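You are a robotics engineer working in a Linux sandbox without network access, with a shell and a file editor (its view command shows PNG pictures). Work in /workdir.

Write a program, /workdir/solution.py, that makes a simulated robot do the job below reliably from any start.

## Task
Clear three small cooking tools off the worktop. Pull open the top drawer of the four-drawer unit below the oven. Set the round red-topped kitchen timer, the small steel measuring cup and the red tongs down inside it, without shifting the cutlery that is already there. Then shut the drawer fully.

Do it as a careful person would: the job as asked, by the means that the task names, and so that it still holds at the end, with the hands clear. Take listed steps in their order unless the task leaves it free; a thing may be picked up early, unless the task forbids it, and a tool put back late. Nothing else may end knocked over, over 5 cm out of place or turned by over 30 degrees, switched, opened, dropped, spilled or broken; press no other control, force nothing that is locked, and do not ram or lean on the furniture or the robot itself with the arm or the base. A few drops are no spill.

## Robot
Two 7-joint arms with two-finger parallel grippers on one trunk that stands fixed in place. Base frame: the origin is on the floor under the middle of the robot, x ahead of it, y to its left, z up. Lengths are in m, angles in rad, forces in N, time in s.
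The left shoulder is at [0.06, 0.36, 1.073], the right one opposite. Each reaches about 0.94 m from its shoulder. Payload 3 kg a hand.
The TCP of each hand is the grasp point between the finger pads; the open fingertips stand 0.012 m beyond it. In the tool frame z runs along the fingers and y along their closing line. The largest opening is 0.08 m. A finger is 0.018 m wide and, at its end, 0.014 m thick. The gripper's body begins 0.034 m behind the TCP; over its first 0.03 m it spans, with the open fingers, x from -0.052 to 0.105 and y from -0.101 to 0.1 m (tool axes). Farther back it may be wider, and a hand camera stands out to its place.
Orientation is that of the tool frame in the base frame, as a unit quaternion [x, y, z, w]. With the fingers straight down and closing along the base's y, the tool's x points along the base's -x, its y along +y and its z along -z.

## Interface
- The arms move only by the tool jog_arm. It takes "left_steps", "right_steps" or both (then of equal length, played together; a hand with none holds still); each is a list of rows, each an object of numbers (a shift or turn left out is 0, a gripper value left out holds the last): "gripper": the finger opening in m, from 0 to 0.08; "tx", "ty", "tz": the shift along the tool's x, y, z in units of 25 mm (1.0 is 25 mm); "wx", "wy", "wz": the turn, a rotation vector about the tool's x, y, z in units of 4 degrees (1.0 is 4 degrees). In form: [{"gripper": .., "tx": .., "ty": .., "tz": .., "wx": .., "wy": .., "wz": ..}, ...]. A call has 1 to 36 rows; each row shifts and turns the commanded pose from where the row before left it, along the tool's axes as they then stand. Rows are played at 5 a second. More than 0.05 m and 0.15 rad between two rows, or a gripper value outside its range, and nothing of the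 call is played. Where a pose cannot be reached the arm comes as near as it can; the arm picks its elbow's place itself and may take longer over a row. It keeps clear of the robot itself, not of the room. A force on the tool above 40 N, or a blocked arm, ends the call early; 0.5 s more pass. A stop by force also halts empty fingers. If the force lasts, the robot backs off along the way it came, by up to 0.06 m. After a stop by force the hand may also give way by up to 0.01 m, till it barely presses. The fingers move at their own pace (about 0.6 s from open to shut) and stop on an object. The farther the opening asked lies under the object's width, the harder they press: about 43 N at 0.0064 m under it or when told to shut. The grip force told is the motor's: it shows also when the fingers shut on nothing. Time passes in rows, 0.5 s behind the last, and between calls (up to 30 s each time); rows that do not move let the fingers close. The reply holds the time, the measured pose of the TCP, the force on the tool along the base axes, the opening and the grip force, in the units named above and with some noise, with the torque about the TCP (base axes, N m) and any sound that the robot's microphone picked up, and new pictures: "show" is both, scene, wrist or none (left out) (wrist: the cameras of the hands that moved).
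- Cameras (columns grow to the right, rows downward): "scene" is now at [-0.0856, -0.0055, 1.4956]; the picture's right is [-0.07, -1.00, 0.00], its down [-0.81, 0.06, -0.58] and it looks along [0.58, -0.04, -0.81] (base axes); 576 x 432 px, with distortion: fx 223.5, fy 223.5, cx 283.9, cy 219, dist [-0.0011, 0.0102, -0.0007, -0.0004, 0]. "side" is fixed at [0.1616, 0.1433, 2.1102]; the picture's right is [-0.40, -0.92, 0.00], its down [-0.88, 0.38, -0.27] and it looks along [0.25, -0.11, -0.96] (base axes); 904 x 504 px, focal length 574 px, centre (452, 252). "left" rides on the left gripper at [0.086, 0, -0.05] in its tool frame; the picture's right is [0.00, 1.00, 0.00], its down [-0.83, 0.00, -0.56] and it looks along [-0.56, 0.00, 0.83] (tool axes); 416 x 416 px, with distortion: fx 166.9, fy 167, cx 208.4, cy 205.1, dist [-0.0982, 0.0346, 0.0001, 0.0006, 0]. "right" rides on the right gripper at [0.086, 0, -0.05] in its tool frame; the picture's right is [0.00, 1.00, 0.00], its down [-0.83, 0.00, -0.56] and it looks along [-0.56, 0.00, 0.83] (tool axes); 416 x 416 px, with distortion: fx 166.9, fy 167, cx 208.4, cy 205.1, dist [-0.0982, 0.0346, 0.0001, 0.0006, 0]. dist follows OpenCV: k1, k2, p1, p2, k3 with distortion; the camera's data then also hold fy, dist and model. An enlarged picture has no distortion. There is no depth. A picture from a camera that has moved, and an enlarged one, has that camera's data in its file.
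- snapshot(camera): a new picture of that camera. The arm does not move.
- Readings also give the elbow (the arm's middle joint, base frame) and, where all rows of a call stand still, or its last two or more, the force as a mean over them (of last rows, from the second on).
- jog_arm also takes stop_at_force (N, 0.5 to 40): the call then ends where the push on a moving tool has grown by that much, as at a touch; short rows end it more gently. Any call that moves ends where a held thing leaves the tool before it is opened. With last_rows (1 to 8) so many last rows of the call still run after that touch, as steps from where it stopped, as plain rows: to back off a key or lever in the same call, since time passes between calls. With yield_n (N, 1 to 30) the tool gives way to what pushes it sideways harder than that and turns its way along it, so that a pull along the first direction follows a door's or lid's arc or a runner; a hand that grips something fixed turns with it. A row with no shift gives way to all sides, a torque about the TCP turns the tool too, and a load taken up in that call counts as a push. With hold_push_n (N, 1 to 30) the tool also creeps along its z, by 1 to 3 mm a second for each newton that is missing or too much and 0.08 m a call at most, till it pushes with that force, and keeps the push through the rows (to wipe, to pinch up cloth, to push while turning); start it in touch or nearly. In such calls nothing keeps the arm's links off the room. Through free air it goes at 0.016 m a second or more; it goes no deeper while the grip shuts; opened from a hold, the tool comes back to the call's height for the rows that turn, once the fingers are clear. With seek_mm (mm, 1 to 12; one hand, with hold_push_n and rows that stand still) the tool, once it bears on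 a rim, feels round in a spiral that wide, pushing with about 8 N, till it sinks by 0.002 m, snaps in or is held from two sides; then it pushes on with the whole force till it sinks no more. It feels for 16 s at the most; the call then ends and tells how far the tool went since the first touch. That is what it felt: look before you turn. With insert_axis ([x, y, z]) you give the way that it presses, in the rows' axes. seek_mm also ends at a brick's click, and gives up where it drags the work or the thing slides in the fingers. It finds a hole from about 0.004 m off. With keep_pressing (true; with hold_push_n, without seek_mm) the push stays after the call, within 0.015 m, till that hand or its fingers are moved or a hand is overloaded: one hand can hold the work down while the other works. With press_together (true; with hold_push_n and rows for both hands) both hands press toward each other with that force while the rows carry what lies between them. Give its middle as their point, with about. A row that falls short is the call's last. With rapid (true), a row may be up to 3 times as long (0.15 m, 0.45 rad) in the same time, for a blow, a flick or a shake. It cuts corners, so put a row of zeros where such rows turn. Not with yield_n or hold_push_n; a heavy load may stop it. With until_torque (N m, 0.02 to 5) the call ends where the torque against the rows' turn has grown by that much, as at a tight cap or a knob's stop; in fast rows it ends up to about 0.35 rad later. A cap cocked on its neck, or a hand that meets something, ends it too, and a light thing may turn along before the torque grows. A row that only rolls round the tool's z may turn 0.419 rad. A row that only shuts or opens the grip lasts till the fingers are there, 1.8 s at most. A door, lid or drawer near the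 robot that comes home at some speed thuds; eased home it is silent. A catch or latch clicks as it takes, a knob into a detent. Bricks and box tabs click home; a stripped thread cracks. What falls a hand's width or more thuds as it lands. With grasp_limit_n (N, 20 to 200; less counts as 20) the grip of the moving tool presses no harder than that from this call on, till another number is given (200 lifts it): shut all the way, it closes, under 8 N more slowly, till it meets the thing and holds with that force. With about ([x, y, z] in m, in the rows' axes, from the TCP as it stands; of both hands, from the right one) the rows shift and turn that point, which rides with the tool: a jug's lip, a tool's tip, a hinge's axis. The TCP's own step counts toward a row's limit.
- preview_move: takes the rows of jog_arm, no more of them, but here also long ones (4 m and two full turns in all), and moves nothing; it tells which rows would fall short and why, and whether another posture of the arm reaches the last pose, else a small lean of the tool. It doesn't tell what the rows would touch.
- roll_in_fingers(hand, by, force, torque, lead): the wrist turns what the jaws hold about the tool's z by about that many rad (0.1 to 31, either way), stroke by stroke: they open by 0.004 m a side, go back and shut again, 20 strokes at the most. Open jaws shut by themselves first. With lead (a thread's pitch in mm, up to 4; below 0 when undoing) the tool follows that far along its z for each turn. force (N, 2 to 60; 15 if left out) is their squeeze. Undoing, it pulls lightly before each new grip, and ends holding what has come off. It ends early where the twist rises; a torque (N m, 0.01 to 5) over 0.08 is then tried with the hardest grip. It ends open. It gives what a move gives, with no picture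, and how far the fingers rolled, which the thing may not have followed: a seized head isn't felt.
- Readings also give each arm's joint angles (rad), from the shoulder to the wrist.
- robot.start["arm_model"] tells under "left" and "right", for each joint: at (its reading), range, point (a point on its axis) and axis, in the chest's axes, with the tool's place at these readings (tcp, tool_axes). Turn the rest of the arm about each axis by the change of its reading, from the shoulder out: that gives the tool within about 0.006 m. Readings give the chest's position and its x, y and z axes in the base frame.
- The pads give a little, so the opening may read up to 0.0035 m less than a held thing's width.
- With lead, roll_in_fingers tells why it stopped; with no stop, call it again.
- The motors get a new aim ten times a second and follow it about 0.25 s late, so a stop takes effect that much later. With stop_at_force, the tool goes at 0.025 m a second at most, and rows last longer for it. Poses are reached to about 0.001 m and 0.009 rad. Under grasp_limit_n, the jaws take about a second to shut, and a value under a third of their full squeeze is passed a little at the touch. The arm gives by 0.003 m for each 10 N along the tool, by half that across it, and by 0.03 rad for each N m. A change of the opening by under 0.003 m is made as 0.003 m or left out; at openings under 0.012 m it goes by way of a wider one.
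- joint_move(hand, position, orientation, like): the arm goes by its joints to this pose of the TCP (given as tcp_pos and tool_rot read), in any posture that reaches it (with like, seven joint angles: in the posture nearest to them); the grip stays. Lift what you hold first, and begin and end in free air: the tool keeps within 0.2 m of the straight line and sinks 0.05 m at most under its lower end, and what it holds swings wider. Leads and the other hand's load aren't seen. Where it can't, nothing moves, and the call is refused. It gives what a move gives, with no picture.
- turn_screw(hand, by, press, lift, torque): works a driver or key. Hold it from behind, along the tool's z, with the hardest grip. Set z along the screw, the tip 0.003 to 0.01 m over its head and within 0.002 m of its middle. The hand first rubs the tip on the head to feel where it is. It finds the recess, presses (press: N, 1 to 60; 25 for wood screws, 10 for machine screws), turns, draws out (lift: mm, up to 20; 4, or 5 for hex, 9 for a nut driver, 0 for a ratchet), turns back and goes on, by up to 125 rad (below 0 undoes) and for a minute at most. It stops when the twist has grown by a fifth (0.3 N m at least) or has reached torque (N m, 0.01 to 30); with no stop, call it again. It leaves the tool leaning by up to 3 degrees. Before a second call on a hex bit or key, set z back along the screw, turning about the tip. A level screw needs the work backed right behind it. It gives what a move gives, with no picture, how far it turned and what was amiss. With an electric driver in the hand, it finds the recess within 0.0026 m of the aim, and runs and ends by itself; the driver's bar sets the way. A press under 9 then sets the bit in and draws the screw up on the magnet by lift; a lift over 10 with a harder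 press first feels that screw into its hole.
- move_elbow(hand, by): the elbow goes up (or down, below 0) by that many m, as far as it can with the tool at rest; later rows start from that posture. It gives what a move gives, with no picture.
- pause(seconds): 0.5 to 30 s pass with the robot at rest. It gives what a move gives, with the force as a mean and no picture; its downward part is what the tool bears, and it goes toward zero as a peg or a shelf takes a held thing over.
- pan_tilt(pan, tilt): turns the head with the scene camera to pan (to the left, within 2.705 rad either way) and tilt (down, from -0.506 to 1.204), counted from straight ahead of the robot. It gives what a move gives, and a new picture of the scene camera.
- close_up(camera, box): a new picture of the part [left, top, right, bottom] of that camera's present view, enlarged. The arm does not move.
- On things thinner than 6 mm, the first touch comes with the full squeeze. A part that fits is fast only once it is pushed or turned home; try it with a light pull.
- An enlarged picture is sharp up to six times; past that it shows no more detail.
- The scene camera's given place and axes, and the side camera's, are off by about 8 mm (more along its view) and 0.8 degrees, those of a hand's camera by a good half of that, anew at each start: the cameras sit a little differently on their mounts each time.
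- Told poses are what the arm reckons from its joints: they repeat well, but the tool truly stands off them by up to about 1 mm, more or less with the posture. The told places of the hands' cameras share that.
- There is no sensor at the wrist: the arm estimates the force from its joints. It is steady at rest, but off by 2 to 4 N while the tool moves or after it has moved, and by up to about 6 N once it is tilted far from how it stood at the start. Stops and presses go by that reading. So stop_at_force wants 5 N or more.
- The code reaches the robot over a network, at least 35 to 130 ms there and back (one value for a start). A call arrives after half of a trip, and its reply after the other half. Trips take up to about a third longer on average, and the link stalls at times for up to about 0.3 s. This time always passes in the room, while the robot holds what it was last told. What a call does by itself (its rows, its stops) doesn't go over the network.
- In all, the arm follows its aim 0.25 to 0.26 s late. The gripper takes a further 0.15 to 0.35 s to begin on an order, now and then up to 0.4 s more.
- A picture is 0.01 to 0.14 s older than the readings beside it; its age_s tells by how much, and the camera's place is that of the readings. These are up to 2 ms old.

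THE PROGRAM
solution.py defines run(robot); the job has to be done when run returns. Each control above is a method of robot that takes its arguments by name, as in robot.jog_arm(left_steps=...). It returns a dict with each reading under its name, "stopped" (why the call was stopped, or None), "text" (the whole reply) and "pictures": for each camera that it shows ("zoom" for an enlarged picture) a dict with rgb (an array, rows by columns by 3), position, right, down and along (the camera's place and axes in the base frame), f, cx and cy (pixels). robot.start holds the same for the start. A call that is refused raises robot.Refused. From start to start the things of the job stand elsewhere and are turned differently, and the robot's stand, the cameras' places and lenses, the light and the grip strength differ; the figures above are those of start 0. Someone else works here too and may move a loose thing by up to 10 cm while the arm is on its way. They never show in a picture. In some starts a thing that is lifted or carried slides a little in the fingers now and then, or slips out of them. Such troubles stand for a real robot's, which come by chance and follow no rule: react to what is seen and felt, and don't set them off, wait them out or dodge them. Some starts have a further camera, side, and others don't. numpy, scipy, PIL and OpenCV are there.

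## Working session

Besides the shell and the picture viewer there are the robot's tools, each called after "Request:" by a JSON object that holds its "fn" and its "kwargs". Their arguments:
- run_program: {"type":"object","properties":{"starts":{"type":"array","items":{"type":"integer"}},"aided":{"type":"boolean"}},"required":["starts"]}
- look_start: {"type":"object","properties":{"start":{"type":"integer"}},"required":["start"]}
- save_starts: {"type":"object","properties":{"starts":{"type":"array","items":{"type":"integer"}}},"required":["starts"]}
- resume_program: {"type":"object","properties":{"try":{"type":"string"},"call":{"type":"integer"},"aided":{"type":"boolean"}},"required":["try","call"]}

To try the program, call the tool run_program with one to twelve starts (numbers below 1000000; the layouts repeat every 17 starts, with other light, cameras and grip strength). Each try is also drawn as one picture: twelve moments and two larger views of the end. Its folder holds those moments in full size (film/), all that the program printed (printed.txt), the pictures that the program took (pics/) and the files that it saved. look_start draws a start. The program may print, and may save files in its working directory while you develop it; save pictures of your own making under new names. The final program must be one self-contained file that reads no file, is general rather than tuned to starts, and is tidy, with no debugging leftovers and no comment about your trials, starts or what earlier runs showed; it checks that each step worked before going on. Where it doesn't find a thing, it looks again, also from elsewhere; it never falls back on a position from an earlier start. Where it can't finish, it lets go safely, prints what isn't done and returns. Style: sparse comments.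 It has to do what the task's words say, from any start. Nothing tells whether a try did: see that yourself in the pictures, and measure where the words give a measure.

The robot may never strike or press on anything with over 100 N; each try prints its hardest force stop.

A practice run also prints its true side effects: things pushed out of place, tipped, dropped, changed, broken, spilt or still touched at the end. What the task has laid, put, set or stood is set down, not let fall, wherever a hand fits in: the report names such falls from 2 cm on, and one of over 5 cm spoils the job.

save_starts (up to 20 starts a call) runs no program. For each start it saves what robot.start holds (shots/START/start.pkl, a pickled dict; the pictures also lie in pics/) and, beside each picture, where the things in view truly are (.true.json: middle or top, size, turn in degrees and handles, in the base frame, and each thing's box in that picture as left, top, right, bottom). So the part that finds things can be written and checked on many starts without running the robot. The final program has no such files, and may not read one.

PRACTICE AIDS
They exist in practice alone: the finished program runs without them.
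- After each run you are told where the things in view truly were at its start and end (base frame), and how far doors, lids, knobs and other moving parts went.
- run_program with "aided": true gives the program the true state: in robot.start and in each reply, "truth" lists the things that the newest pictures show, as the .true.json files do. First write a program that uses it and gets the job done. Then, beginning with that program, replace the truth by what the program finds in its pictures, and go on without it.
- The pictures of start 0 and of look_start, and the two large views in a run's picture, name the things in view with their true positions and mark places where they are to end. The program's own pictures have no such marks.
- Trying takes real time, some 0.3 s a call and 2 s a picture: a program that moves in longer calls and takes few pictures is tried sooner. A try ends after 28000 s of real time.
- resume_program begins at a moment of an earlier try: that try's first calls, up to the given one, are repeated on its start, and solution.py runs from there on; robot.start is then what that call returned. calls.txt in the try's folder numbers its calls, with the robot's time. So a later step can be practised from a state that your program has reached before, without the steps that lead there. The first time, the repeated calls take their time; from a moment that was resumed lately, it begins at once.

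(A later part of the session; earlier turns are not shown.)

```bash
cd /workdir/dev; ls; wc -l parts/*; cat build.sh; cat dbg.py; cat parts/1_geometry.py
```

```text
__pycache__
ba.py
build.sh
cam.py
data.py
dbg.py
gather.py
kin.py
kit.py
m1.png
m2.png
mont.py
o1.txt
o2.txt
parts
probe.py
probe2.py
rob.py
show.py
sol.py
t1.py
t10.py
t11.py
t12.py
t13.py
t14.py
t15.py
t2.py
t3.py
t4.py
t5.py
t6.py
t7.py
t8.py
t9.py
truths.py
x0.npy
  166 parts/1_geometry.py
  153 parts/2_vision.py
  249 parts/3_arm.py
  174 parts/4_things.py
  160 parts/5_plan.py
  316 parts/6_job.py
 1218 total
#!/bin/bash
cd /workdir/dev; cat parts/[0-9]*.py > sol.py
"""Runs sol.py, logging what it prints (and the truth, if aided) to log.txt; the program itself never reads the truth."""
import sys; sys.path.insert(0,'/workdir/dev')
import sol, builtins, traceback, pickle, time
from sol import *
np.set_printoptions(precision=3,suppress=True,linewidth=200)
OFF={'kitchen timer':pose(),'measuring cup':pose(-0.0435),'tongs':pose(-0.136,-0.015)}
def run(robot):
    log=open('log.txt','w'); J=[]; last={}; first={}; n=[0]
    def out(*a):
        t=J[0].rig.state['time_s'] if J else 0
        builtins.print('%5.1f #%d'%(t,n[0]),*a,file=log,flush=True)
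        if a and isinstance(a[0],str) and not a[0].startswith(' '): builtins.print(*a)
    sol.print=out
    init=Job.__init__
    TF=[None]
    def watch(truth):
        d=[t for t in truth if t['name']=='top drawer']
        if d and TF[0] is None:
            d=d[0]; a=-np.array(d['axis'][:2]); TF[0]=pose(*d['handles'][0][:2],0,np.arctan2(a[1],a[0]))@pose(d['now'])
        if d and isinstance(d,list): d=d[0]
        if TF[0] is None: return
        B=np.linalg.inv(TF[0])
        if d: last['d']=d['now']
        for t in truth:
            if t['name'] in OFF:
                c=apply(B,np.array([t['centre']]))[0]
                if c[2]<UNDER: c[0]+=last.get('d',0)
                o=last.get(t['name'])
                if o is None or np.linalg.norm(o-c)>0.004:
                    last[t['name']]=c; out('  TRUE',t['name'],c,'yaw %.0f'%(t['yaw']-np.degrees(heading(TF[0]))),'tilt',t['tilt'])
            if t['name'] in ('fork','spoon','teaspoon') and d:
                c=apply(B,np.array([t['centre']]))[0]+[last['d'],0,0]
                k=(t['name'],round((c[1]-0.21)/0.056)); o=first.setdefault(k,c)
                if np.linalg.norm(o-c)>0.003: out('  CUTLERY MOVED',k,c-o); first[k]=c
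    def new(self,robot):
        init(self,robot); J.append(self); call=self.rig.call
        def spy(name,**a):
            n[0]+=1
            r=call(name,**a)
            if r.get('stopped') and 'as much as was asked' not in r['stopped']: out('  STOP',r['stopped'][:200])
            if 'sound' in r.get('text',''): out('  SOUND',[l for l in r['text'].split('\n') if 'sound' in l])
            if r.get('truth') and r.get('pictures'): watch(r['truth'])
            return r
        self.rig.call=spy
        watch(robot.start.get('truth') or [])
    Job.__init__=new
    t=time.process_time()
    try: sol.run(robot)
    except Exception: out('CRASH',traceback.format_exc()[-700:])
    finally: Job.__init__=init
    if J and TF[0] is not None:
        E=np.linalg.inv(TF[0])@J[0].rig.frame; out('  frame error',E[:2,3]*1000,'%.2f'%np.degrees(heading(E)))
    out('  cpu %.0f'%(time.process_time()-t))
"""Put the kitchen timer, the measuring cup and the tongs into the top drawer and shut it.

Places are given in the kitchen frame, which is found from pictures: its origin is on the floor
under the middle of the shut drawer's handle, x runs into the counter, y to the left and z up.
"""
import itertools
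from dataclasses import dataclass

import cv2
import numpy as np
from scipy.spatial.transform import Rotation

# Sizes of the furniture; the drawer's x values hold for the shut drawer.
TOP, UNDER, EDGE = 0.91, 0.87, 0.004
BAR_HEIGHTS, BAR_HALF = (0.797, 0.655, 0.512, 0.410), 0.099
FACE, PANEL_BACK, PANEL_HALF, PANEL_FOOT, PANEL_TOP = 0.038, 0.058, 0.297, 0.727, 0.868
FLOOR, RIM, INNER_FRONT, INNER_BACK, INNER_HALF = 0.76, 0.837, 0.073, 0.552, 0.254
AJAR, TRAVEL = 0.17, 0.475
CUTLERY_TOP = FLOOR + 0.022
PIXEL = 0.0015  # of pictures laid flat


class Trouble(Exception):
    """A step did not work."""


def pose(x=0.0, y=0.0, z=0.0, yaw=0.0, pitch=0.0, roll=0.0):
    values = np.stack(np.broadcast_arrays(x, y, z, yaw, pitch, roll), -1).astype(float)
    flat = values.reshape(-1, 6)
    out = np.tile(np.eye(4), (len(flat), 1, 1))
    out[:, :3, :3] = Rotation.from_euler("ZYX", flat[:, 3:]).as_matrix()
    out[:, :3, 3] = flat[:, :3]
    return out.reshape(values.shape[:-1] + (4, 4))


def tool(x, y, z, heading, lean=0.0, roll=0.0):
    """Fingers down, camera looking along the heading; a lean swings the fingers that way."""
    return pose(x, y, z, heading, -np.asarray(lean), roll) @ np.diag([-1.0, 1.0, -1.0, 1.0])


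def shifted(poses, x=0.0, y=0.0, z=0.0):
    out = np.array(poses)
    out[..., :3, 3] += np.stack(np.broadcast_arrays(x, y, z), -1)
    return out


def backed(poses, by):
    return poses @ pose(z=-by)


def apply(poses, points):
    return points @ np.swapaxes(poses[..., :3, :3], -1, -2) + poses[..., None, :3, 3]


def heading(poses):
    return np.arctan2(-poses[..., 0, 1], poses[..., 1, 1])


def turn_between(a, b):
    return Rotation.from_matrix(a[:3, :3].T @ b[:3, :3]).as_rotvec()


def distance(a, b):
    return np.linalg.norm(a[..., :3, 3] - b[..., :3, 3], axis=-1)


def grid(*axes):
    return np.stack(np.meshgrid(*axes, indexing="ij")).reshape(len(axes), -1)


def spread(half, step):
    count = round(half / step)
    return np.arange(-count, count + 1) * step


def between(waypoints, step, turn):
    """The poses after the first waypoint, along straight lines through the others."""
    out = []
    for a, b in zip(waypoints, waypoints[1:]):
        spin = turn_between(a, b)
        count = int(np.ceil(max(distance(a, b) / step, np.linalg.norm(spin) / turn, 1)))
        for share in np.arange(1, count + 1) / count:
            at = a + (b - a) * share
            at[:3, :3] = a[:3, :3] @ Rotation.from_rotvec(spin * share).as_matrix()
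            out.append(at)
    return np.array(out)


# A solid is a row (x0, x1, y0, y1, z0, z1, r): an upright box whose outline is widened by r.
def box(x0, x1, y0, y1, z0, z1, r=0.0):
    return np.array([[x0, x1, y0, y1, z0, z1, r]])


def gap(points, solids, radii=0.0, wide=0.0, tall=0.0):
    """The least distance from each set of points to the solids, below 0 inside. With radii the
    points are balls; with wide and tall, upright cylinders of that radius and half height."""
    least = np.full(points.shape[:-2], 1.0)
    x, y, z = np.moveaxis(points, -1, 0).astype(np.float32, order="C")
    for x0, x1, y0, y1, z0, z1, r in np.asarray(solids, np.float32):
        flat = outside(np.maximum(x0 - x, x - x1), np.maximum(y0 - y, y - y1)) - r
        full = outside(flat - wide, np.maximum(z0 - z, z - z1) - tall)
        least = np.minimum(least, (full - radii).min(-1))
    return least


def outside(a, b):
    return np.sqrt(np.maximum(a, 0) ** 2 + np.maximum(b, 0) ** 2) + np.minimum(np.maximum(a, b), 0)


WORKTOP = box(EDGE, 0.8, -0.4, 2.5, UNDER, TOP)
SURROUNDINGS = np.vstack([
    box(-2.0, 1.0, -1.0, -0.33, 0.0, 2.5),               # wall
    box(FACE, 0.8, 0.27, 2.5, 0.0, UNDER),               # cupboards
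    box(-0.01, 0.8, 0.6, 2.5, 0.0, UNDER),               # their handles
    box(FACE, 0.8, -0.4, 0.3, 0.0, PANEL_FOOT),          # lower drawers
    box(-0.008, 0.8, -0.11, 0.11, 0.0, 0.663),           # their handles
    box(0.44, 0.9, -0.22, 0.3, TOP, 1.28),               # oven
    box(0.35, 0.9, 0.55, 2.5, TOP, 1.0),                 # things along the back of the worktop
    box(0.32, 0.9, 0.92, 2.5, TOP, 1.1),
])
ROBOT_TABLE = box(-0.19, 0.16, -0.49, 0.49, 0.69, 0.74)  # base frame
ROBOT_COLUMNS = np.vstack([box(0.06, 0.06, y, y, 0.74, 1.14, 0.085) for y in (-0.36, 0.36)])


def drawer_solids(opened):
    front, back = INNER_FRONT - opened, INNER_BACK - opened
    return np.vstack([
        box(FACE - opened, PANEL_BACK - opened, -PANEL_HALF, PANEL_HALF, PANEL_FOOT, PANEL_TOP),
        box(PANEL_BACK - opened, front, -0.27, 0.27, PANEL_FOOT, RIM),
        box(front, back, INNER_HALF, 0.272, PANEL_FOOT, RIM),
        box(front, back, -0.272, -INNER_HALF, PANEL_FOOT, RIM),
        box(back, back + 0.1, -0.27, 0.27, PANEL_FOOT, RIM),
    ])


def bar_solid(opened):
    return box(-opened, -opened, -BAR_HALF, BAR_HALF, BAR_HEIGHTS[0] - 0.007, BAR_HEIGHTS[0] + 0.007, 0.007)


def box_edges(x0, x1, y0, y1, z0, z1, step=0.018):
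    axes = [np.linspace(a, b, int(np.ceil((b - a) / step)) + 1) for a, b in ((x0, x1), (y0, y1), (z0, z1))]
    points = grid(*axes).T
    on_face = np.isclose(points, [x0, y0, z0]) | np.isclose(points, [x1, y1, z1])
    return points[on_face.sum(1) >= 2]


PALM = np.vstack([
    box_edges(-0.026, 0.026, -0.101, 0.101, -0.15, -0.034),
    box_edges(-0.053, 0.04, -0.055, 0.055, -0.15, -0.034),
    box_edges(0.06, 0.105, -0.022, 0.022, -0.085, -0.034),
])
FINGER = np.vstack([box_edges(-0.009, 0.009, 0.0, 0.014, -0.006, 0.012, 0.009),
                    box_edges(-0.01, 0.01, 0.003, 0.027, -0.034, -0.02)])


def finger_points(width):
    one = FINGER + np.multiply.outer(np.asarray(width), [[0.0, 0.5, 0.0]])
    return np.concatenate([one, one * [1, -1, 1]], -2)


def hand_points(poses, width):
    return np.concatenate([apply(poses, PALM), apply(poses, finger_points(width))], -2)


def hand_gap(poses, width, solids):
    return gap(hand_points(poses, width), solids)
```

```bash
cd /workdir/dev; cat parts/2_vision.py parts/3_arm.py
```

```text
class Picture:
    """A camera's picture. mount corrects the camera's told pose, in the camera's own axes;
    with the gripper's opening given, what its palm and fingers hide counts as unseen."""

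    def __init__(self, data, rig, mount=np.eye(4), opening=None):
        self.rig, self.mount, self.opening = rig, mount, opening
        self.rgb = np.asarray(data["rgb"], np.float32)
        self.told = pose(*data["position"])
        self.told[:3, :3] = np.array([data["right"], data["down"], data["along"]]).T
        self.focal = np.array([data["f"], data.get("fy", data["f"])])
        self.centre = np.array([data["cx"], data["cy"]])
        self.dist = data.get("dist", np.zeros(5))

    @property
    def place(self):
        return self.rig.base @ self.told @ self.mount

    def project(self, points):
        """Pixel places of points; nan where they can't be seen."""
        local = apply(np.linalg.inv(self.place), points)
        x, y = (local[..., i] / np.maximum(local[..., 2], 1e-3) for i in (0, 1))
        k1, k2, p1, p2, k3 = self.dist
        r2 = x * x + y * y
        gain = 1 + r2 * (k1 + r2 * (k2 + r2 * k3))
        bent = np.stack([x * gain + 2 * p1 * x * y + p2 * (r2 + 2 * x * x),
                         y * gain + 2 * p2 * x * y + p1 * (r2 + 2 * y * y)], -1)
        unseen = (local[..., 2] < 0.02) | (r2 > 9)
        if self.opening is not None:
            unseen |= (y > 0.78) | ((y > 0.25) & (np.abs(x) > 5 * self.opening - 0.08))
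        return np.where(unseen[..., None], np.nan, bent * self.focal + self.centre)

    def sample(self, image, points):
        """The image's values at a 2-d array of points in space; nan where unseen."""
        pixels = np.clip(np.nan_to_num(self.project(points), nan=-9), -9, 9999).astype(np.float32)
        return cv2.remap(image, pixels[..., 0], pixels[..., 1], cv2.INTER_LINEAR,
                         borderMode=cv2.BORDER_CONSTANT, borderValue=(np.nan,) * 3)

    def warmth(self):
        """High on wood and low on steel and stone; a colour cast only adds a constant."""
        soft = cv2.GaussianBlur(self.rgb, (0, 0), 0.7) + 8
        return np.log(soft[..., 0] / soft[..., 2])

    def brightness(self):
        return np.log(cv2.GaussianBlur(self.rgb.mean(2), (0, 0), 0.7) + 8)

    def colours(self, points):
        """The colours at a 2-d array of points; nan where unseen or hidden by the worktop."""
        colours = self.sample(cv2.GaussianBlur(self.rgb, (0, 0), 0.6), points)
        x, z, eye = points[..., 0], points[..., 2], self.place[:3, 3]
        for level in (UNDER, TOP):
            colours[(z < UNDER) & (x + (eye[0] - x) * (level - z) / (eye[2] - z) > EDGE - 0.006)] = np.nan
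        return colours

    def flat(self, xs, ys, z):
        """The picture laid on a level plane, rows by x and columns by y."""
        return self.colours(np.stack(np.broadcast_arrays(xs[:, None], ys, z), -1))


def contrast(picture, image, pairs, poses, cap):
    """For each pose of a model, how much higher the image is at the first point of its pairs."""
    scores = []
    for some in np.array_split(poses, len(poses) // 1000 + 1):
        values = picture.sample(image, apply(some, pairs.reshape(-1, 3)))
        scores.append(np.nan_to_num(np.tanh((values[:, 0::2] - values[:, 1::2]) / cap)).mean(1))
    return np.concatenate(scores)


def edge_pairs(ys, offsets):
    """Points on the wood just under the worktop's front edge, and on that edge."""
    return np.array([[[EDGE - d, y, UNDER - d], [EDGE + d, y, UNDER + d]] for y in ys for d in offsets])


def bar_pairs():
    """Points on the wood round the four handles, and on the handles."""
    pairs = []
    for z in BAR_HEIGHTS:
        for y, side in itertools.product(np.linspace(-0.09, 0.09, 9), (-1, 1)):
            pairs.append([[side * 0.01, y, z + side * 0.01], [0, y, z]])
        for d, side in itertools.product((0.004, 0.008, 0.014, 0.022), (-1, 1)):
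            pairs.append([[0, side * (BAR_HALF + d), z], [0, side * (BAR_HALF - d), z]])
    return np.array(pairs)


def bar_end_pairs():
    """Points just beyond the ends of the two upper handles, and just on them."""
    return np.array([[[0, side * (BAR_HALF + d), z + up], [0, side * (BAR_HALF - d), z + up]]
                     for z in BAR_HEIGHTS[:2] for side in (-1, 1) for up in (-0.002, 0.002)
                     for d in (0.0015, 0.003, 0.006, 0.012, 0.02)])


def nudges(x, y, degrees, count):
    x, y, turn = grid(*(np.linspace(-half, half, count) for half in (x, y, np.radians(degrees))))
    return pose(x, y, 0, turn)


def find_counter(picture):
    """Poses on the likeliest lines for the worktop's front edge, with x into the counter."""
    turns, ranges = grid(np.radians(spread(100, 2)), np.arange(0.25, 1.05, 0.01))
    poses = pose(yaw=turns) @ pose(x=ranges)
    scores = contrast(picture, picture.warmth(), edge_pairs(spread(1.2, 0.04), (0.008, 0.02)), poses, 0.3)
    lines = []
    for _ in range(3):
        best = scores.argmax()
        lines.append(poses[best])
        scores[np.hypot(ranges - ranges[best], 0.5 * (turns - turns[best])) < 0.12] = -1
    return lines


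def find_unit(picture, guesses):
    """The drawer unit's pose among or near the guesses, and how well its four handles show."""
    image, best = picture.warmth(), None
    for _ in range(2):
        poses = guesses if best is None else best @ nudges(0.012, 0.018, 1.5, 13)
        bars = contrast(picture, image, bar_pairs(), poses, 0.2)
        scores = bars + 0.3 * contrast(picture, image, edge_pairs(spread(0.3, 0.02), (0.006, 0.012)), poses, 0.3)
        best = poses[scores.argmax()]
    return best, bars[scores.argmax()]


def refine_unit(pictures, pairs, x, y, degrees):
    """The correction to the kitchen frame that fits the pairs best, and the contrast reached."""
    best = np.eye(4)
    for scale in (1.0, 0.25, 0.06):
        poses = best @ np.unique(nudges(x * scale, y * scale, degrees * scale, 15), axis=0)
        scores = np.mean([contrast(p, p.warmth(), pairs, poses, 0.3) for p in pictures], 0)
        best = poses[scores.argmax()]
    return best, scores.max()


CAMERA = pose(0.086, 0.0, -0.05, np.pi / 2, 0.0, np.radians(-34.2))  # a hand's camera in the tool frame
SIGHT = np.array([-0.29, 0.0, 0.957])  # the middle of what it sees past the fingers
PAD_OUTLINE = np.array([[0.009, 0.041, 0.012], [0.009, 0.0495, 0.012], [0.009, 0.0495, -0.0025],
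                        [-0.009, 0.0495, -0.0025], [-0.009, 0.041, -0.0025]])


def find_mount(pictures):
    """How a hand's camera sits off its told place, from where the open pads show."""
    pairs = []
    for side in (-1, 1):
        corners = apply(np.linalg.inv(CAMERA), PAD_OUTLINE * [1, side, 1])
        for a, b in zip(corners, corners[1:]):
            out = side * np.cross(b, a) / np.linalg.norm(np.cross(a, b))
            for point, d in itertools.product(np.linspace(a, b, 8)[1:-1], (0.0005, 0.001)):
                pairs.append([point + d * out, point - d * out])
    best = np.eye(4)
    for half, step, rolls in ((0.012, 0.001, [0]), (0.0015, 0.00025, np.radians(spread(0.8, 0.2)))):
        mounts = best @ pose(*grid(spread(half, step), spread(half, step), spread(2 * half, 2 * step), rolls))
        scores = np.mean([contrast(p, p.brightness(), np.array(pairs), p.place @ np.linalg.inv(mounts), 0.5)
                          for p in pictures], 0)
        best = mounts[scores.argmax()]
    return best, scores.max()


class Rig:
    """The robot with its newest readings and the kitchen frame's pose in the base frame."""

    def __init__(self, robot):
        self.robot = robot
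        self.state = dict(robot.start)
        self.frame = np.eye(4)

    @property
    def base(self):
        return np.linalg.inv(self.frame)

    def call(self, name, **arguments):
        try:
            reply = getattr(self.robot, name)(**arguments)
        except self.robot.Refused as refusal:
            raise Trouble(f"{name} was refused: {refusal}") from refusal
        self.state.update(reply)
        return reply

    def zoom(self, camera, whole, points):
        """An enlarged picture that just holds the points; whole is the camera's full view."""
        pixels = whole.project(points)
        height, width = whole.rgb.shape[:2]
        pixels = pixels[np.isfinite(pixels).all(1)]
        if not len(pixels):
            return whole
        low = np.clip(pixels.min(0), 0, [width - 70, height - 70])
        high = np.clip(pixels.max(0), low + 70, [width, height])
        reply = self.call("close_up", camera=camera, box=[int(v) for v in (*low, *high)])
        return Picture(reply["pictures"]["zoom"], self, whole.mount, whole.opening)


class Arm:
    REST = np.array([0.0, -0.65, 0.0, 2.15, 0.0, 1.64, 0.0])
    REACH = 0.719  # shoulder to wrist

    def __init__(self, rig, side):
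        self.rig, self.side = rig, side
        self.mount = np.eye(4)
        start = rig.robot.start
        model = start["arm_model"][side]
        chest = np.array(start["chest axes"], float).T
        self.zero = np.array(model["at"])
        self.low, self.high = np.array(model["range"]).T
        self.points = np.array(model["point"]) @ chest.T + start["chest position"]
        axes = np.array(model["axis"]) @ chest.T
        self.axes = axes / np.linalg.norm(axes, axis=1, keepdims=True)
        self.tip = pose(*(chest @ model["tcp"] + start["chest position"]))
        self.tip[:3, :3] = Rotation.from_matrix(chest @ np.array(model["tool_axes"]).T).as_matrix()
        other = -self.points[0, 1]
        self.own = np.vstack([ROBOT_TABLE, box(0.0, 0.42, other, other, 1.25, 1.8, 0.11)])  # with the other arm at rest

    def reading(self, name):
        return np.array(self.rig.state[f"{self.side}_{name}"])

    @property
    def joints(self):
        return self.reading("joint angles")

    @property
    def width(self):
        return float(self.reading("gripper_width"))

    @property
    def at(self):
        told = pose(*self.reading("tcp_pos"))
        told[:3, :3] = Rotation.from_quat(self.reading("tool_rot")).as_matrix()
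        return self.rig.base @ told

    @property
    def shoulder(self):
        return apply(self.rig.base, self.points[1:2])[0]

    def forward(self, joints):
        """Tool poses, and a point on and the direction of each joint's axis."""
        total = np.tile(self.rig.base, joints.shape[:-1] + (1, 1))
        points, axes = [], []
        for i, (point, axis) in enumerate(zip(self.points, self.axes)):
            points.append(total[..., :3, :3] @ point + total[..., :3, 3])
            axes.append(total[..., :3, :3] @ axis)
            angle = (joints[..., i] - self.zero[i])[..., None, None]
            cross = np.cross(np.eye(3), axis)
            total[..., :3, :3] = total[..., :3, :3] @ (
                np.eye(3) + np.sin(angle) * cross + (1 - np.cos(angle)) * (cross @ cross))
            total[..., :3, 3] = points[-1] - total[..., :3, :3] @ point
        return total @ self.tip, np.stack(points, -2), np.stack(axes, -2)

    def solve(self, poses, joints, rounds=12, upright=0.0):
        """Joint angles for many poses from nearby ones, and whether each pose is met."""
        joints = np.array(joints, float)
        for _ in range(rounds):
            now, points, axes = self.forward(joints)
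            spin = Rotation.from_matrix(poses[..., :3, :3] @ np.swapaxes(now[:, :3, :3], 1, 2)).as_rotvec()
            error = np.hstack([poses[..., :3, 3] - now[:, :3, 3], 0.25 * spin])
            rates = np.concatenate([np.cross(axes, now[:, None, :3, 3] - points), 0.25 * axes], 2)
            inverse = rates @ np.linalg.inv(np.swapaxes(rates, 1, 2) @ rates + 1e-4 * np.eye(6))
            drift = -0.05 * ((2 * joints - self.low - self.high) / (self.high - self.low)) ** 9
            drift[:, 2] -= upright * joints[:, 2]
            rest = error - np.einsum("nj,njk->nk", drift, rates)
            change = drift + np.einsum("njk,nk->nj", inverse, rest)
            change *= np.minimum(1, 0.35 / (np.abs(change).max(1, keepdims=True) + 1e-9))
            joints = np.clip(joints + change, self.low + 0.03, self.high - 0.03)
        return joints, np.linalg.norm(error, axis=1) < 0.001

    def slack(self, joints):
        """How far the postures are from a joint limit and from the stretched arm, in rad."""
        limits = np.minimum(joints - self.low, self.high - joints).min(-1)
        return np.minimum(limits, joints[..., 3] - 0.4)

    def postures(self, poses, wrists=(0.0,)):
        """The elbow-up posture with the most slack for each pose; the slack is -1 without one."""
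        towards = apply(self.rig.frame, poses[:, :3, 3]) - self.points[0]
        best, most = np.tile(self.REST, (len(poses), 1)), np.full(len(poses), -1.0)
        for wrist, roll in itertools.product(wrists, (-2.2, 0.6)):
            seeds = np.tile([0.0, 0.4, 0.0, 1.8, wrist, 1.2, roll], (len(poses), 1))
            seeds[:, 0] = np.arctan2(towards[:, 1], towards[:, 0]) * np.sign(self.axes[0, 2])
            joints, _ = self.solve(poses, seeds, 22, upright=0.15)
            joints, met = self.solve(poses, joints, 8)
            slack = np.where(met & (np.abs(joints[:, 2]) < 1.2), self.slack(joints), -1.0)
            best[slack > most] = joints[slack > most]
            most = np.maximum(most, slack)
        return best, most

    def spare_reach(self, poses):
        """What is left of the arm's length with the tool at these poses."""
        offset = poses[..., :3, 3] - 0.207 * poses[..., :3, 2] - self.shoulder
        along = (offset * poses[..., :3, 2]).sum(-1)
        across = np.sqrt(np.maximum((offset ** 2).sum(-1) - along ** 2, 0))
        return self.REACH - np.hypot(along, across - 0.088)

    def link_gap(self, joints, solids):
        """The least distance from the links above the hand to the solids and to the rest of the robot."""
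        now, points, axes = self.forward(joints)
        shoulder, bend, elbow, wrist = (points[..., i, :] for i in (1, 2, 3, 4))
        balls = [(shoulder + share * (bend - shoulder), 0.075) for share in (0.3, 0.55, 0.8, 1.0)]
        balls += [(elbow + share * (wrist - elbow), 0.09 - 0.03 * share) for share in (0.2, 0.4, 0.6, 0.8, 1.0)]
        for sign in (-1, 1):
            balls.append((elbow + sign * 0.055 * axes[..., 3, :], 0.075))
            balls += [(wrist + share * (elbow - wrist) + sign * 0.075 * axes[..., 5, :], 0.055) for share in (0, 0.25)]
        balls += [(now[..., :3, 3] - back * now[..., :3, 2], 0.055) for back in (0.16, 0.2, 0.24)]
        centres, radii = np.stack([c for c, _ in balls], -2), np.array([r for _, r in balls])
        return np.minimum(gap(centres, solids, radii), gap(apply(self.rig.frame, centres), self.own, radii))

    def stand_gap(self, poses, width):
        """The least distance from the hand to the rest of the robot."""
        return hand_gap(self.rig.frame @ poses, width, np.vstack([self.own, ROBOT_COLUMNS + [0, 0, 0, 0, 0, 0, 0.03]]))

    def free(self, joints, solids, width=0.08):
        """The least distance from the whole arm to the solids and to the robot's own stand."""
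        poses = self.forward(joints)[0]
        return np.min([hand_gap(poses, width, solids), self.stand_gap(poses, width), self.link_gap(joints, solids)], 0)

    def follow(self, joints, paths):
        """The postures along many paths of poses at once, and each path's least slack."""
        out, slack = [], self.slack(joints)
        for poses in np.swapaxes(paths, 0, 1):
            joints, met = self.solve(poses, joints, 7)
            slack = np.minimum(slack, np.where(met, self.slack(joints), -1.0))
            out.append(joints)
        return np.stack(out, 1), slack

    def rows(self, poses):
        out = []
        for a, b in zip([self.at, *poses], poses):
            shift = a[:3, :3].T @ (b[:3, 3] - a[:3, 3]) / 0.025
            spin = np.degrees(turn_between(a, b)) / 4
            out.append(dict(zip(("tx", "ty", "tz", "wx", "wy", "wz"), map(float, (*shift, *spin)))))
        return out

    def jog(self, *waypoints, step=0.025, turn=0.1, **options):
        """Go along straight lines; True if a stop ended the move early."""
        poses = between([self.at, *waypoints], step, turn)
        for first in range(0, len(poses), 36):
            rows = self.rows(poses[first:first + 36])
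            if self.rig.call("jog_arm", **{f"{self.side}_steps": rows}, **options)["stopped"]:
                return True
        return False

    def move(self, *waypoints, **options):
        """Go along straight lines through free air and make sure of arriving."""
        for path in (waypoints, waypoints[-1:]):
            if self.jog(*path, **options):
                raise Trouble(f"the {self.side} hand was stopped: {self.rig.state['stopped']}")
            miss = max(distance(self.at, path[-1]), 0.1 * np.linalg.norm(turn_between(self.at, path[-1])))
            if not 0.002 < miss < 0.02:
                break
        if miss > 0.005:
            raise Trouble(f"the {self.side} hand fell short by {miss:.3f} m")

    def can_go(self, *waypoints):
        reply = self.rig.call("preview_move", **{f"{self.side}_steps": self.rows(between([self.at, *waypoints], 0.06, 0.35))})
        if "every row is in reach" not in reply["text"]: print("PREVIEW", reply["text"])
        return "every row is in reach" in reply["text"]

    def grip(self, width):
        self.rig.call("jog_arm", **{f"{self.side}_steps": [{"gripper": float(width)}]})
        return self.width

    def swing(self, goal):
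        """Go straight in joint space, in pieces short enough to leave the robot no detours."""
        start = self.joints
        count = int(np.ceil(np.abs(goal - start).max() / 0.9)) if np.abs(goal - start).max() > 0.02 else 0
        for joints in np.linspace(start, goal, count + 1)[1:]:
            target = self.rig.frame @ self.forward(joints)[0]
            reply = self.rig.call("joint_move", hand=self.side, position=target[:3, 3].tolist(), like=joints.tolist(),
                                  orientation=Rotation.from_matrix(target[:3, :3]).as_quat().tolist())
            if reply["stopped"]:
                raise Trouble(f"the {self.side} arm was stopped: {reply['stopped']}")

    def route(self, start, goal, solids):
        """Postures to pass on a clear way from start to goal, or None."""
        at_ends = self.free(np.array([start, goal]), solids)

        def clear(froms, tos):
            passed = np.linspace(*np.broadcast_arrays(froms, tos), 22)
            away = np.linalg.norm(passed[..., None, :] - [start, goal], axis=-1)
            needed = np.minimum((at_ends - 0.006 + 0.02 * away).min(-1), 0.04)
            return (self.free(passed, solids) >= needed).all(0)

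        if clear(start, goal):
            return [goal]
        random = np.random.default_rng(0)
        for noise in (0.2, 0.3, 0.4, 0.5):
            blends = random.dirichlet([0.6, 0.6, 0.4], 150) @ [start, goal, self.REST]
            vias = np.clip(blends + random.normal(0, noise, blends.shape), self.low + 0.1, self.high - 0.1)
            vias = vias[self.free(vias, solids) > 0.04]
            ways = np.array(list(itertools.product(vias[clear(start, vias)], vias[clear(vias, goal)]))).reshape(-1, 2, 7)
            lengths = np.linalg.norm([ways[:, 0] - start, ways[:, 1] - ways[:, 0], goal - ways[:, 1]], axis=2).sum(0)
            ways = ways[np.argsort(lengths)[:150]]
            for way in ways[clear(ways[:, 0], ways[:, 1])]:
                return [*way, goal]
        return None

    def travel(self, goal, solids):
        way = self.route(self.joints, goal, solids)
        if way is None:
            raise Trouble(f"no clear way for the {self.side} arm")
        for joints in way:
            self.swing(joints)

    def snapshot(self):
        data = self.rig.call("snapshot", camera=self.side)["pictures"][self.side]
        return Picture(data, self.rig, self.mount, self.width)

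    def picture(self, points):
        return self.rig.zoom(self.side, self.snapshot(), points)
```

```bash
cd /workdir/dev; cat parts/4_things.py parts/5_plan.py
```

```text
def redness(colours):
    red, green = colours[..., 0], colours[..., 1]
    return np.clip(((red - green) / (red + green + 20) - 0.22) / 0.2, 0, 1)


def edginess(colours):
    light = np.log(colours.mean(2) + 8)
    return np.tanh(np.hypot(*np.gradient(light)) / 0.1)


def circle(radius):
    angles = np.linspace(0, 2 * np.pi, 90, endpoint=False)
    return radius * np.column_stack([np.cos(angles), np.sin(angles)])


def both_sides(x, y):
    return np.vstack([np.column_stack(np.broadcast_arrays(x, side * y)) for side in (-1, 1)])


@dataclass(eq=False)
class Thing:
    """A thing to put away. Its own frame lies on what it stands on."""
    name: str
    discs: np.ndarray    # its shape: rows of x, y, radius, bottom, top
    feature: object      # what marks it in a picture laid on the plane ...
    plane: float         # ... at this height:
    marked: np.ndarray   # high at these points
    plain: np.ndarray    # and low at these
    sure: float          # by at least this much
    grips: np.ndarray    # tool poses
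    holds: np.ndarray    # for each: the opening to go on with, the width held, a cost
    place: np.ndarray = None
    stored: bool = False

    def solids(self, place):
        x, y, z = apply(place, self.discs[:, :3] * [1, 1, 0]).T
        return np.column_stack([x, x, y, y, z + self.discs[:, 3], z + self.discs[:, 4], self.discs[:, 2]])

    def cylinders(self, places):
        x, y, radius, bottom, top = self.discs.T
        return dict(points=apply(places, np.column_stack([x, y, (bottom + top) / 2])), wide=radius, tall=(top - bottom) / 2)

    def gap(self, places, solids):
        return gap(solids=solids, **self.cylinders(places))

    def middle(self, places):
        return apply(places, np.array([[self.discs[[0, -1], 0].mean(), 0.0, 0.0]]))[..., 0, :]

    def match(self, image, turn):
        """How well the thing's marks fit at each pixel of a flat feature image."""
        marks = [(points - self.middle(np.eye(4))[:2]) @ pose(yaw=turn)[:2, :2].T for points in (self.marked, self.plain)]
        half = int(np.abs(np.vstack(marks)).max() / PIXEL) + 2
        kernel = np.zeros((2 * half + 1,) * 2, np.float32)
        for points, sign in zip(marks, (1, -1)):
            np.add.at(kernel, tuple(np.round(points / PIXEL).astype(int).T + half), sign / len(points))
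        return cv2.filter2D(image, -1, kernel, borderType=cv2.BORDER_CONSTANT)

    def features(self, picture, centre, half):
        xs, ys = (at + spread(half, PIXEL) for at in centre[:2])
        return xs, ys, np.nan_to_num(self.feature(picture.flat(xs, ys, centre[2] + self.plane))).astype(np.float32)

    def seen(self, picture, place):
        """The share of the thing's marks that the picture would show."""
        marks = apply(place, np.pad(self.marked, ((0, 0), (0, 1)), constant_values=self.plane))
        return np.isfinite(picture.colours(marks[None])[..., 0]).mean()

    def find(self, picture, centre, half):
        """The thing's pose in a level square round the centre, or None."""
        xs, ys, image = self.features(picture, centre, half)
        turn = 0.0
        for turns in (np.radians(np.arange(0, 360, 2.5)), np.radians(spread(2, 0.5))) if len(self.discs) > 1 else []:
            turn += max(turns, key=lambda more: self.match(image, turn + more).max())
        scores = self.match(image, turn)
        row, column = np.unravel_index(scores.argmax(), scores.shape)
        place = pose(xs[row], ys[column], centre[2], turn) @ pose(*-self.middle(np.eye(4)))
        seen = self.seen(picture, place)
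        print("  find", self.name, place[:3, 3].round(3), round(float(scores.max()), 2), round(seen, 2))
        return place if seen > 0.75 and scores.max() > self.sure * seen else None

    def shows(self, picture):
        """Whether the picture bears out that the thing still lies at its place."""
        xs, _, image = self.features(picture, self.middle(self.place), 0.18)
        middle = slice(len(xs) // 2 - 4, len(xs) // 2 + 5)
        fit = self.match(image, heading(self.place))[middle, middle].max()
        print("  shows", self.name, round(float(fit), 2), round(self.seen(picture, self.place), 2))
        return fit > 0.6 * self.sure * self.seen(picture, self.place)


def leans(*degrees):
    return np.radians([0, *degrees, *-np.array(degrees)])


def timer():
    turn, lean = grid(np.radians(np.arange(0, 360, 15)), leans(15, 30, 42, 54))
    return Thing("the timer", np.array([[0, 0, 0.031, 0, 0.058]]), redness, 0.053,
                 np.vstack([circle(r) for r in (0.012, 0.02, 0.024, 0.026)]),
                 np.vstack([circle(r) for r in (0.031, 0.033, 0.036)]), 0.62,
                 tool(0, 0, 0.032 + 0.011 * np.minimum(np.abs(lean), 0.9), turn, lean),
                 np.column_stack(np.broadcast_arrays(0.08, 0.062, 0.2 * lean ** 2)))


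def cup():
    along, turn, lean = grid([0.072, 0.092, 0.11], [0, np.pi], leans(15, 30, 45))
    by_handle = tool(along, 0, 0.05, turn, lean), np.broadcast_arrays(0.046, 0.019, 0.2 * lean ** 2 + along - 0.07)
    angle, turn, lean = grid(np.radians(np.arange(45, 316, 22.5)), [-np.pi / 2, np.pi / 2], leans(20, 35))
    by_rim = pose(yaw=angle) @ tool(0.037, 0, 0.043, turn, lean), np.broadcast_arrays(0.026, 0.004, 0.2 * lean ** 2 + 0.2)
    handle = np.linspace(0.047, 0.115, 40)
    return Thing("the measuring cup", np.array([[0, 0, 0.039, 0, 0.052]] + [[x, 0, 0.011, 0.048, 0.052] for x in np.linspace(0.05, 0.116, 6)]),
                 edginess, 0.051,
                 np.vstack([circle(0.038), circle(0.039), both_sides(handle, 0.0095)]),
                 np.vstack([circle(0.045), circle(0.048), both_sides(handle, 0.016)]), 0.4,
                 np.vstack([by_handle[0], by_rim[0]]), np.hstack([by_handle[1], by_rim[1]]).T)


def tongs():
    def half_width(along):
        return 0.0053 + 0.107 * along

    along, turn, lean = grid([0.04, 0.065, 0.09, 0.12, 0.15], [0, np.pi], leans(15, 30, 45))
    by_both = tool(along, 0, 0.018, turn, lean), np.broadcast_arrays(
        2 * half_width(along) + 0.022, 0.013, 0.2 * lean ** 2 + 15 * (along - 0.11) ** 2)
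    along, side, turn, lean = grid([0.125, 0.16], [-1, 1], [0, np.pi], leans(15, 30, 45))
    by_one = tool(along, side * half_width(along), 0.018, turn + side * 0.107, lean), np.broadcast_arrays(
        0.019, 0.004, 0.2 * lean ** 2 + 0.15)
    red, steel = np.r_[0.028:0.166:0.002, 0.22:0.262:0.002], np.r_[0.176:0.208:0.002]
    discs = [[x, 0, max(half_width(x) + 0.004, 0.012), 0, 0.03] for x in np.r_[0:0.24:0.02]]
    discs += [[x, side * half_width(x), 0.008, 0, 0.03] for x in (0.235, 0.248, 0.261) for side in (-1, 1)]
    return Thing("the tongs", np.array(discs), redness, 0.018,
                 np.vstack([both_sides(red, half_width(red)), circle(0.006)[::5]]),
                 np.vstack([both_sides(red, half_width(red) + 0.011), both_sides(steel, half_width(steel)),
                            both_sides(red[40:], half_width(red[40:]) - 0.011)]), 0.55,
                 np.vstack([by_both[0], by_one[0]]), np.hstack([by_both[1], by_one[1]]).T)


class Contents:
    """What covers the open drawer's smooth floor, put together from pictures."""

    def __init__(self, opened):
        self.xs = np.arange(INNER_FRONT + 0.016, INNER_BACK - 0.016, PIXEL) - opened
        self.ys = spread(INNER_HALF - 0.018, PIXEL)
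        self.front = PANEL_BACK - opened
        self.covered = np.ones((len(self.xs), len(self.ys)), bool)
        self.slant = np.full(self.covered.shape, np.inf)

    def add(self, picture):
        light = np.log(picture.flat(self.xs, self.ys, FLOOR + 0.008).mean(2) + 8)
        detail = np.abs(cv2.GaussianBlur(light, (5, 5), 0.7) - cv2.GaussianBlur(light, (9, 9), 1.6))
        x, y, z = picture.place[:3, 3]
        in_front = self.xs + (x - self.xs) * (PANEL_TOP - FLOOR) / (z - FLOOR) < self.front + 0.008
        slant = np.hypot(0.5 * (self.xs[:, None] - x), self.ys - y)
        better = np.isfinite(detail) & ~in_front[:, None] & (slant < self.slant)
        if better.any():
            self.covered[better] = detail[better] > max(0.016, 7 * np.median(detail[better]))
            self.slant[better] = slant[better]
        self.outline()

    def outline(self):
        joined = cv2.morphologyEx(self.covered.astype(np.uint8), cv2.MORPH_CLOSE, np.ones((15, 5)))
        _, labels, stats, _ = cv2.connectedComponentsWithStats(joined)
        joined[stats[labels, cv2.CC_STAT_AREA] < 50] = 0
        self.distance = cv2.distanceTransform(1 - joined, cv2.DIST_L2, 5) * PIXEL

    def unseen(self):
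        """Points of the floor within a hand's reach that no picture has shown."""
        points = grid(self.xs, self.ys, [FLOOR]).T[np.isinf(self.slant).ravel()]
        return points[points[:, 0] < 0.06]

    def gap(self, points, wide=0.0, tall=0.0):
        """The least distance from each set of points (or upright cylinders) to the contents."""
        row, column = (np.clip(np.round((points[..., i] - axis[0]) / PIXEL), 0, len(axis) - 1).astype(int)
                       for i, axis in enumerate((self.xs, self.ys)))
        return outside(self.distance[row, column] - wide, points[..., 2] - tall - CUTLERY_TOP).min(-1)


APPROACH = 0.075
NOTHING = np.zeros((0, 7))


def worth(share):
    """Rises with a clearance's share of what is ample; no clearance is worth nothing at all."""
    return np.where(share > 0.1, np.sqrt(np.clip(share, 0, 1)), -9.0)


@dataclass(eq=False)
class Carry:
    """A way to pick a thing up and set it down elsewhere."""
    arm: Arm
    thing: Thing
    grip: np.ndarray
    opening: float
    width: float
    joints: np.ndarray  # the posture in which the hand starts its approach
    path: np.ndarray    # the thing's poses: lifted, ..., over the entry, low at the entry, over the spot, on it
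    away: np.ndarray    # the empty hand's poses after that
    merit: float


class Planner:
    """Tries many grips and spots for one arm and one thing, and keeps those that leave room."""

    def __init__(self, arm, thing, furniture, others, contents):
        self.arm, self.thing, self.contents = arm, thing, contents
        self.furniture, self.others = furniture, others
        self.near = np.vstack([furniture[:6], others])
        self.random = np.random.default_rng(1)

    def picks(self):
        """The grips that the arm can take where the thing lies, with their postures and worth."""
        arm, thing = self.arm, self.thing
        tools = thing.place @ thing.grips
        approach = np.stack([backed(tools, APPROACH * share) for share in (1, 0.6, 0.3, 0)], 1)
        opening = thing.holds[:, :1]
        room = np.minimum(hand_gap(approach, opening, np.vstack([self.furniture[1:], self.others])).min(1),
                          gap(apply(tools, PALM), WORKTOP))
        room = np.minimum(room, hand_gap(approach, opening, WORKTOP).min(1) + 0.012 * (thing.place[2, 3] > UNDER))
        clears_itself = gap(apply(tools, PALM), thing.solids(thing.place)) > 0
        keep = np.flatnonzero(clears_itself & (room > 0.001) & (arm.spare_reach(approach).min(1) > 0.002))
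        if not len(keep):
            return keep, None, None, None
        joints, slack = arm.postures(approach[keep, 0])
        along, later = arm.follow(joints, approach[keep, 1:])
        links = arm.link_gap(along[:, -1], np.vstack([self.furniture, self.others]))
        value = worth(np.min([room[keep] / 0.012, np.minimum(slack, later) / 0.25, links / 0.04], 0))
        good = value > 0
        return keep[good], joints[good], along[good, -1], (value - thing.holds[keep, 2])[good]

    def spot_room(self, spots):
        room = self.thing.gap(spots, self.near[int(spots[0, 2, 3] > UNDER):])
        return np.minimum(room, self.contents.gap(**self.thing.cylinders(spots)) + (spots[:, 2, 3] > FLOOR))

    def hand_room(self, tools, opening):
        hand = hand_points(tools, opening)
        room = gap(hand + [0, 0, 0.012] * (tools[..., None, 2:3, 3] > TOP), self.near)
        return np.minimum(room, self.contents.gap(hand) + 0.004)

    def rate(self, spots, grips):
        places = pose(*spots.T)
        tools = places @ self.thing.grips[grips]
        value = worth(self.spot_room(places) / 0.016) + worth(self.arm.spare_reach(tools) / 0.012)
        good = value > 0
        value[good] += worth(self.hand_room(tools[good], self.thing.holds[grips[good], 0]) / 0.016)
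        return value - 0.02 * np.abs(spots[:, 3] - heading(self.thing.place)) - 2

    def paths(self, spots, grips, lifts):
        """The thing's poses on its way. It stays over the worktop or the drawer all along."""
        thing, places = self.thing, pose(*spots.T)
        body = thing.cylinders(places)
        depth = np.maximum((body["points"][..., 0] + body["wide"]).max(1),
                           apply(places @ thing.grips[grips], PALM)[..., 0].max(1))
        entry = np.maximum(depth - EDGE + 0.016, 0) * (spots[:, 2] < UNDER)
        start, end = thing.middle(thing.place), shifted(places, x=-entry)
        corner = np.where(spots[:, 2:3] < UNDER, [0.04, min(start[1], 0.2), 0], (start + thing.middle(end)) / 2)
        legs = np.vstack([np.linspace(start, corner, 6), np.linspace(corner, thing.middle(end), 6)[1:]])
        turns = np.linspace(heading(thing.place), spots[:, 3], len(legs))
        level = pose(legs[..., 0], legs[..., 1], TOP + lifts, turns) @ pose(*-thing.middle(np.eye(4)))
        low = np.maximum(CUTLERY_TOP + 0.012 - spots[:, 2], 0.02)
        return np.stack([*level, shifted(end, z=low), shifted(places, z=low), places], 1)

    def carries(self, xs, ys, level, count=60):
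        """Good ways to spots within the ranges on that level, well spread."""
        arm, thing, random = self.arm, self.thing, self.random
        grips, hovers, holds, values = self.picks()
        if not len(grips):
            return []
        turn = heading(thing.place)
        spots = random.uniform([xs[0], ys[0], level, turn - 4.5], [xs[1], ys[1], level, turn + 4.5], (60000, 4))
        spots = spots[self.spot_room(pose(*spots.T)) > 0.002]
        if not len(spots):
            return []
        spots, picks = spots[random.integers(len(spots), size=9000)], random.integers(len(grips), size=9000)
        rated = self.rate(spots, grips[picks]) + values[picks]
        best = self.spread_out(spots, rated, 3 * count)
        if not len(best):
            return []
        spots, picks = spots[best], picks[best]
        for noise in (0.006, 0.003):
            tries = spots + random.normal(0, noise, (9, *spots.shape)) * [1, 1, 0, 12]
            tries[0] = spots
            rated = np.array([self.rate(some, grips[picks]) for some in tries])
            spots, rated = tries[rated.argmax(0), np.arange(len(spots))], rated.max(0) + values[picks]

        solids, chosen = np.vstack([self.furniture, self.others]), grips[picks]
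        paths = self.paths(spots, chosen, 0.035)
        tools = paths @ thing.grips[chosen, None]
        low_room = np.minimum(thing.gap(paths[:, 1:-3], solids), gap(apply(tools[:, 1:-3], PALM), solids)).min(1)
        paths = self.paths(spots, chosen, np.where(low_room > 0.025, 0.035, 0.085))
        tools = paths @ thing.grips[chosen, None]
        away = [backed(tools[:, -1], APPROACH * share) for share in (0.3, 0.6, 1)]
        away = np.stack([*away, shifted(away[-1], z=np.maximum(0.97 - away[-1][:, 2, 3], 0))], 1)
        down = (paths[:, -4:-3] + paths[:, -3:-2]) / 2
        passed = np.concatenate([paths[:, 1:-1], down], 1)
        room = np.min([thing.gap(passed, solids).min(1),
                       hand_gap(passed @ thing.grips[chosen, None], thing.holds[chosen, 1:2], solids).min(1),
                       self.hand_room(away, thing.holds[chosen, :1]).min(1)], 0)
        along, slack = arm.follow(holds[picks], np.concatenate([tools, away], 1))
        links = np.minimum(arm.link_gap(along, solids), arm.stand_gap(np.concatenate([tools, away], 1), 0.08)).min(1)
        merit = rated + worth(np.min([room / 0.012, slack / 0.25, links / 0.04], 0)) - 1
        merit -= 0.05 * (low_room <= 0.025) + 0.7 * distance(paths[:, -3], paths[:, -2])
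        return [Carry(arm, thing, thing.grips[chosen[i]], *thing.holds[chosen[i], :2], hovers[picks[i]], paths[i],
                      away[i], merit[i])
                for i in self.spread_out(spots, merit, count)]

    def spread_out(self, spots, merit, count):
        """The best spot of each kind of place and turn, best first."""
        order = np.argsort(-merit)[:np.count_nonzero(merit > -3)]
        turns = np.mod(spots[order, 3], 2 * np.pi) * (len(self.thing.discs) > 1)
        cells = np.floor(np.column_stack([spots[order, :2] / [0.03, 0.025], turns / 0.35]))
        ranks = np.zeros(len(order))
        seen = {}
        for i, cell in enumerate(map(tuple, cells)):
            ranks[i] = seen[cell] = seen.get(cell, -1) + 1
        return order[np.argsort(0.25 * ranks - merit[order], kind="stable")[:count]]


def clash(earlier, later):
    """For each pair of carries, what the later one loses by the earlier one's thing lying there."""
    thing = later[0].thing
    places = np.array([[*c.path[-3:], (c.path[-3] + c.path[-2]) / 2] for c in later])
    hands = hand_points(places @ np.array([[c.grip] for c in later]), np.array([[c.opening] for c in later]))
    solids = [c.thing.solids(c.path[-1]) for c in earlier]
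    return 1 - worth(np.array([np.minimum(thing.gap(places, s), gap(hands, s)).min(1) for s in solids]) / 0.016)


def best_together(pools):
    """One carry from each pool, to be made in that order, and their joint merit."""
    def laid(values, *axes):
        return np.expand_dims(values, tuple(set(range(len(pools))) - set(axes)))

    total = sum(laid(np.array([c.merit for c in pool]), i) for i, pool in enumerate(pools))
    for i, j in itertools.combinations(range(len(pools)), 2):
        total = total - laid(clash(pools[i], pools[j]), i, j)
    return [pool[i] for pool, i in zip(pools, np.unravel_index(total.argmax(), total.shape))], total.max()
```

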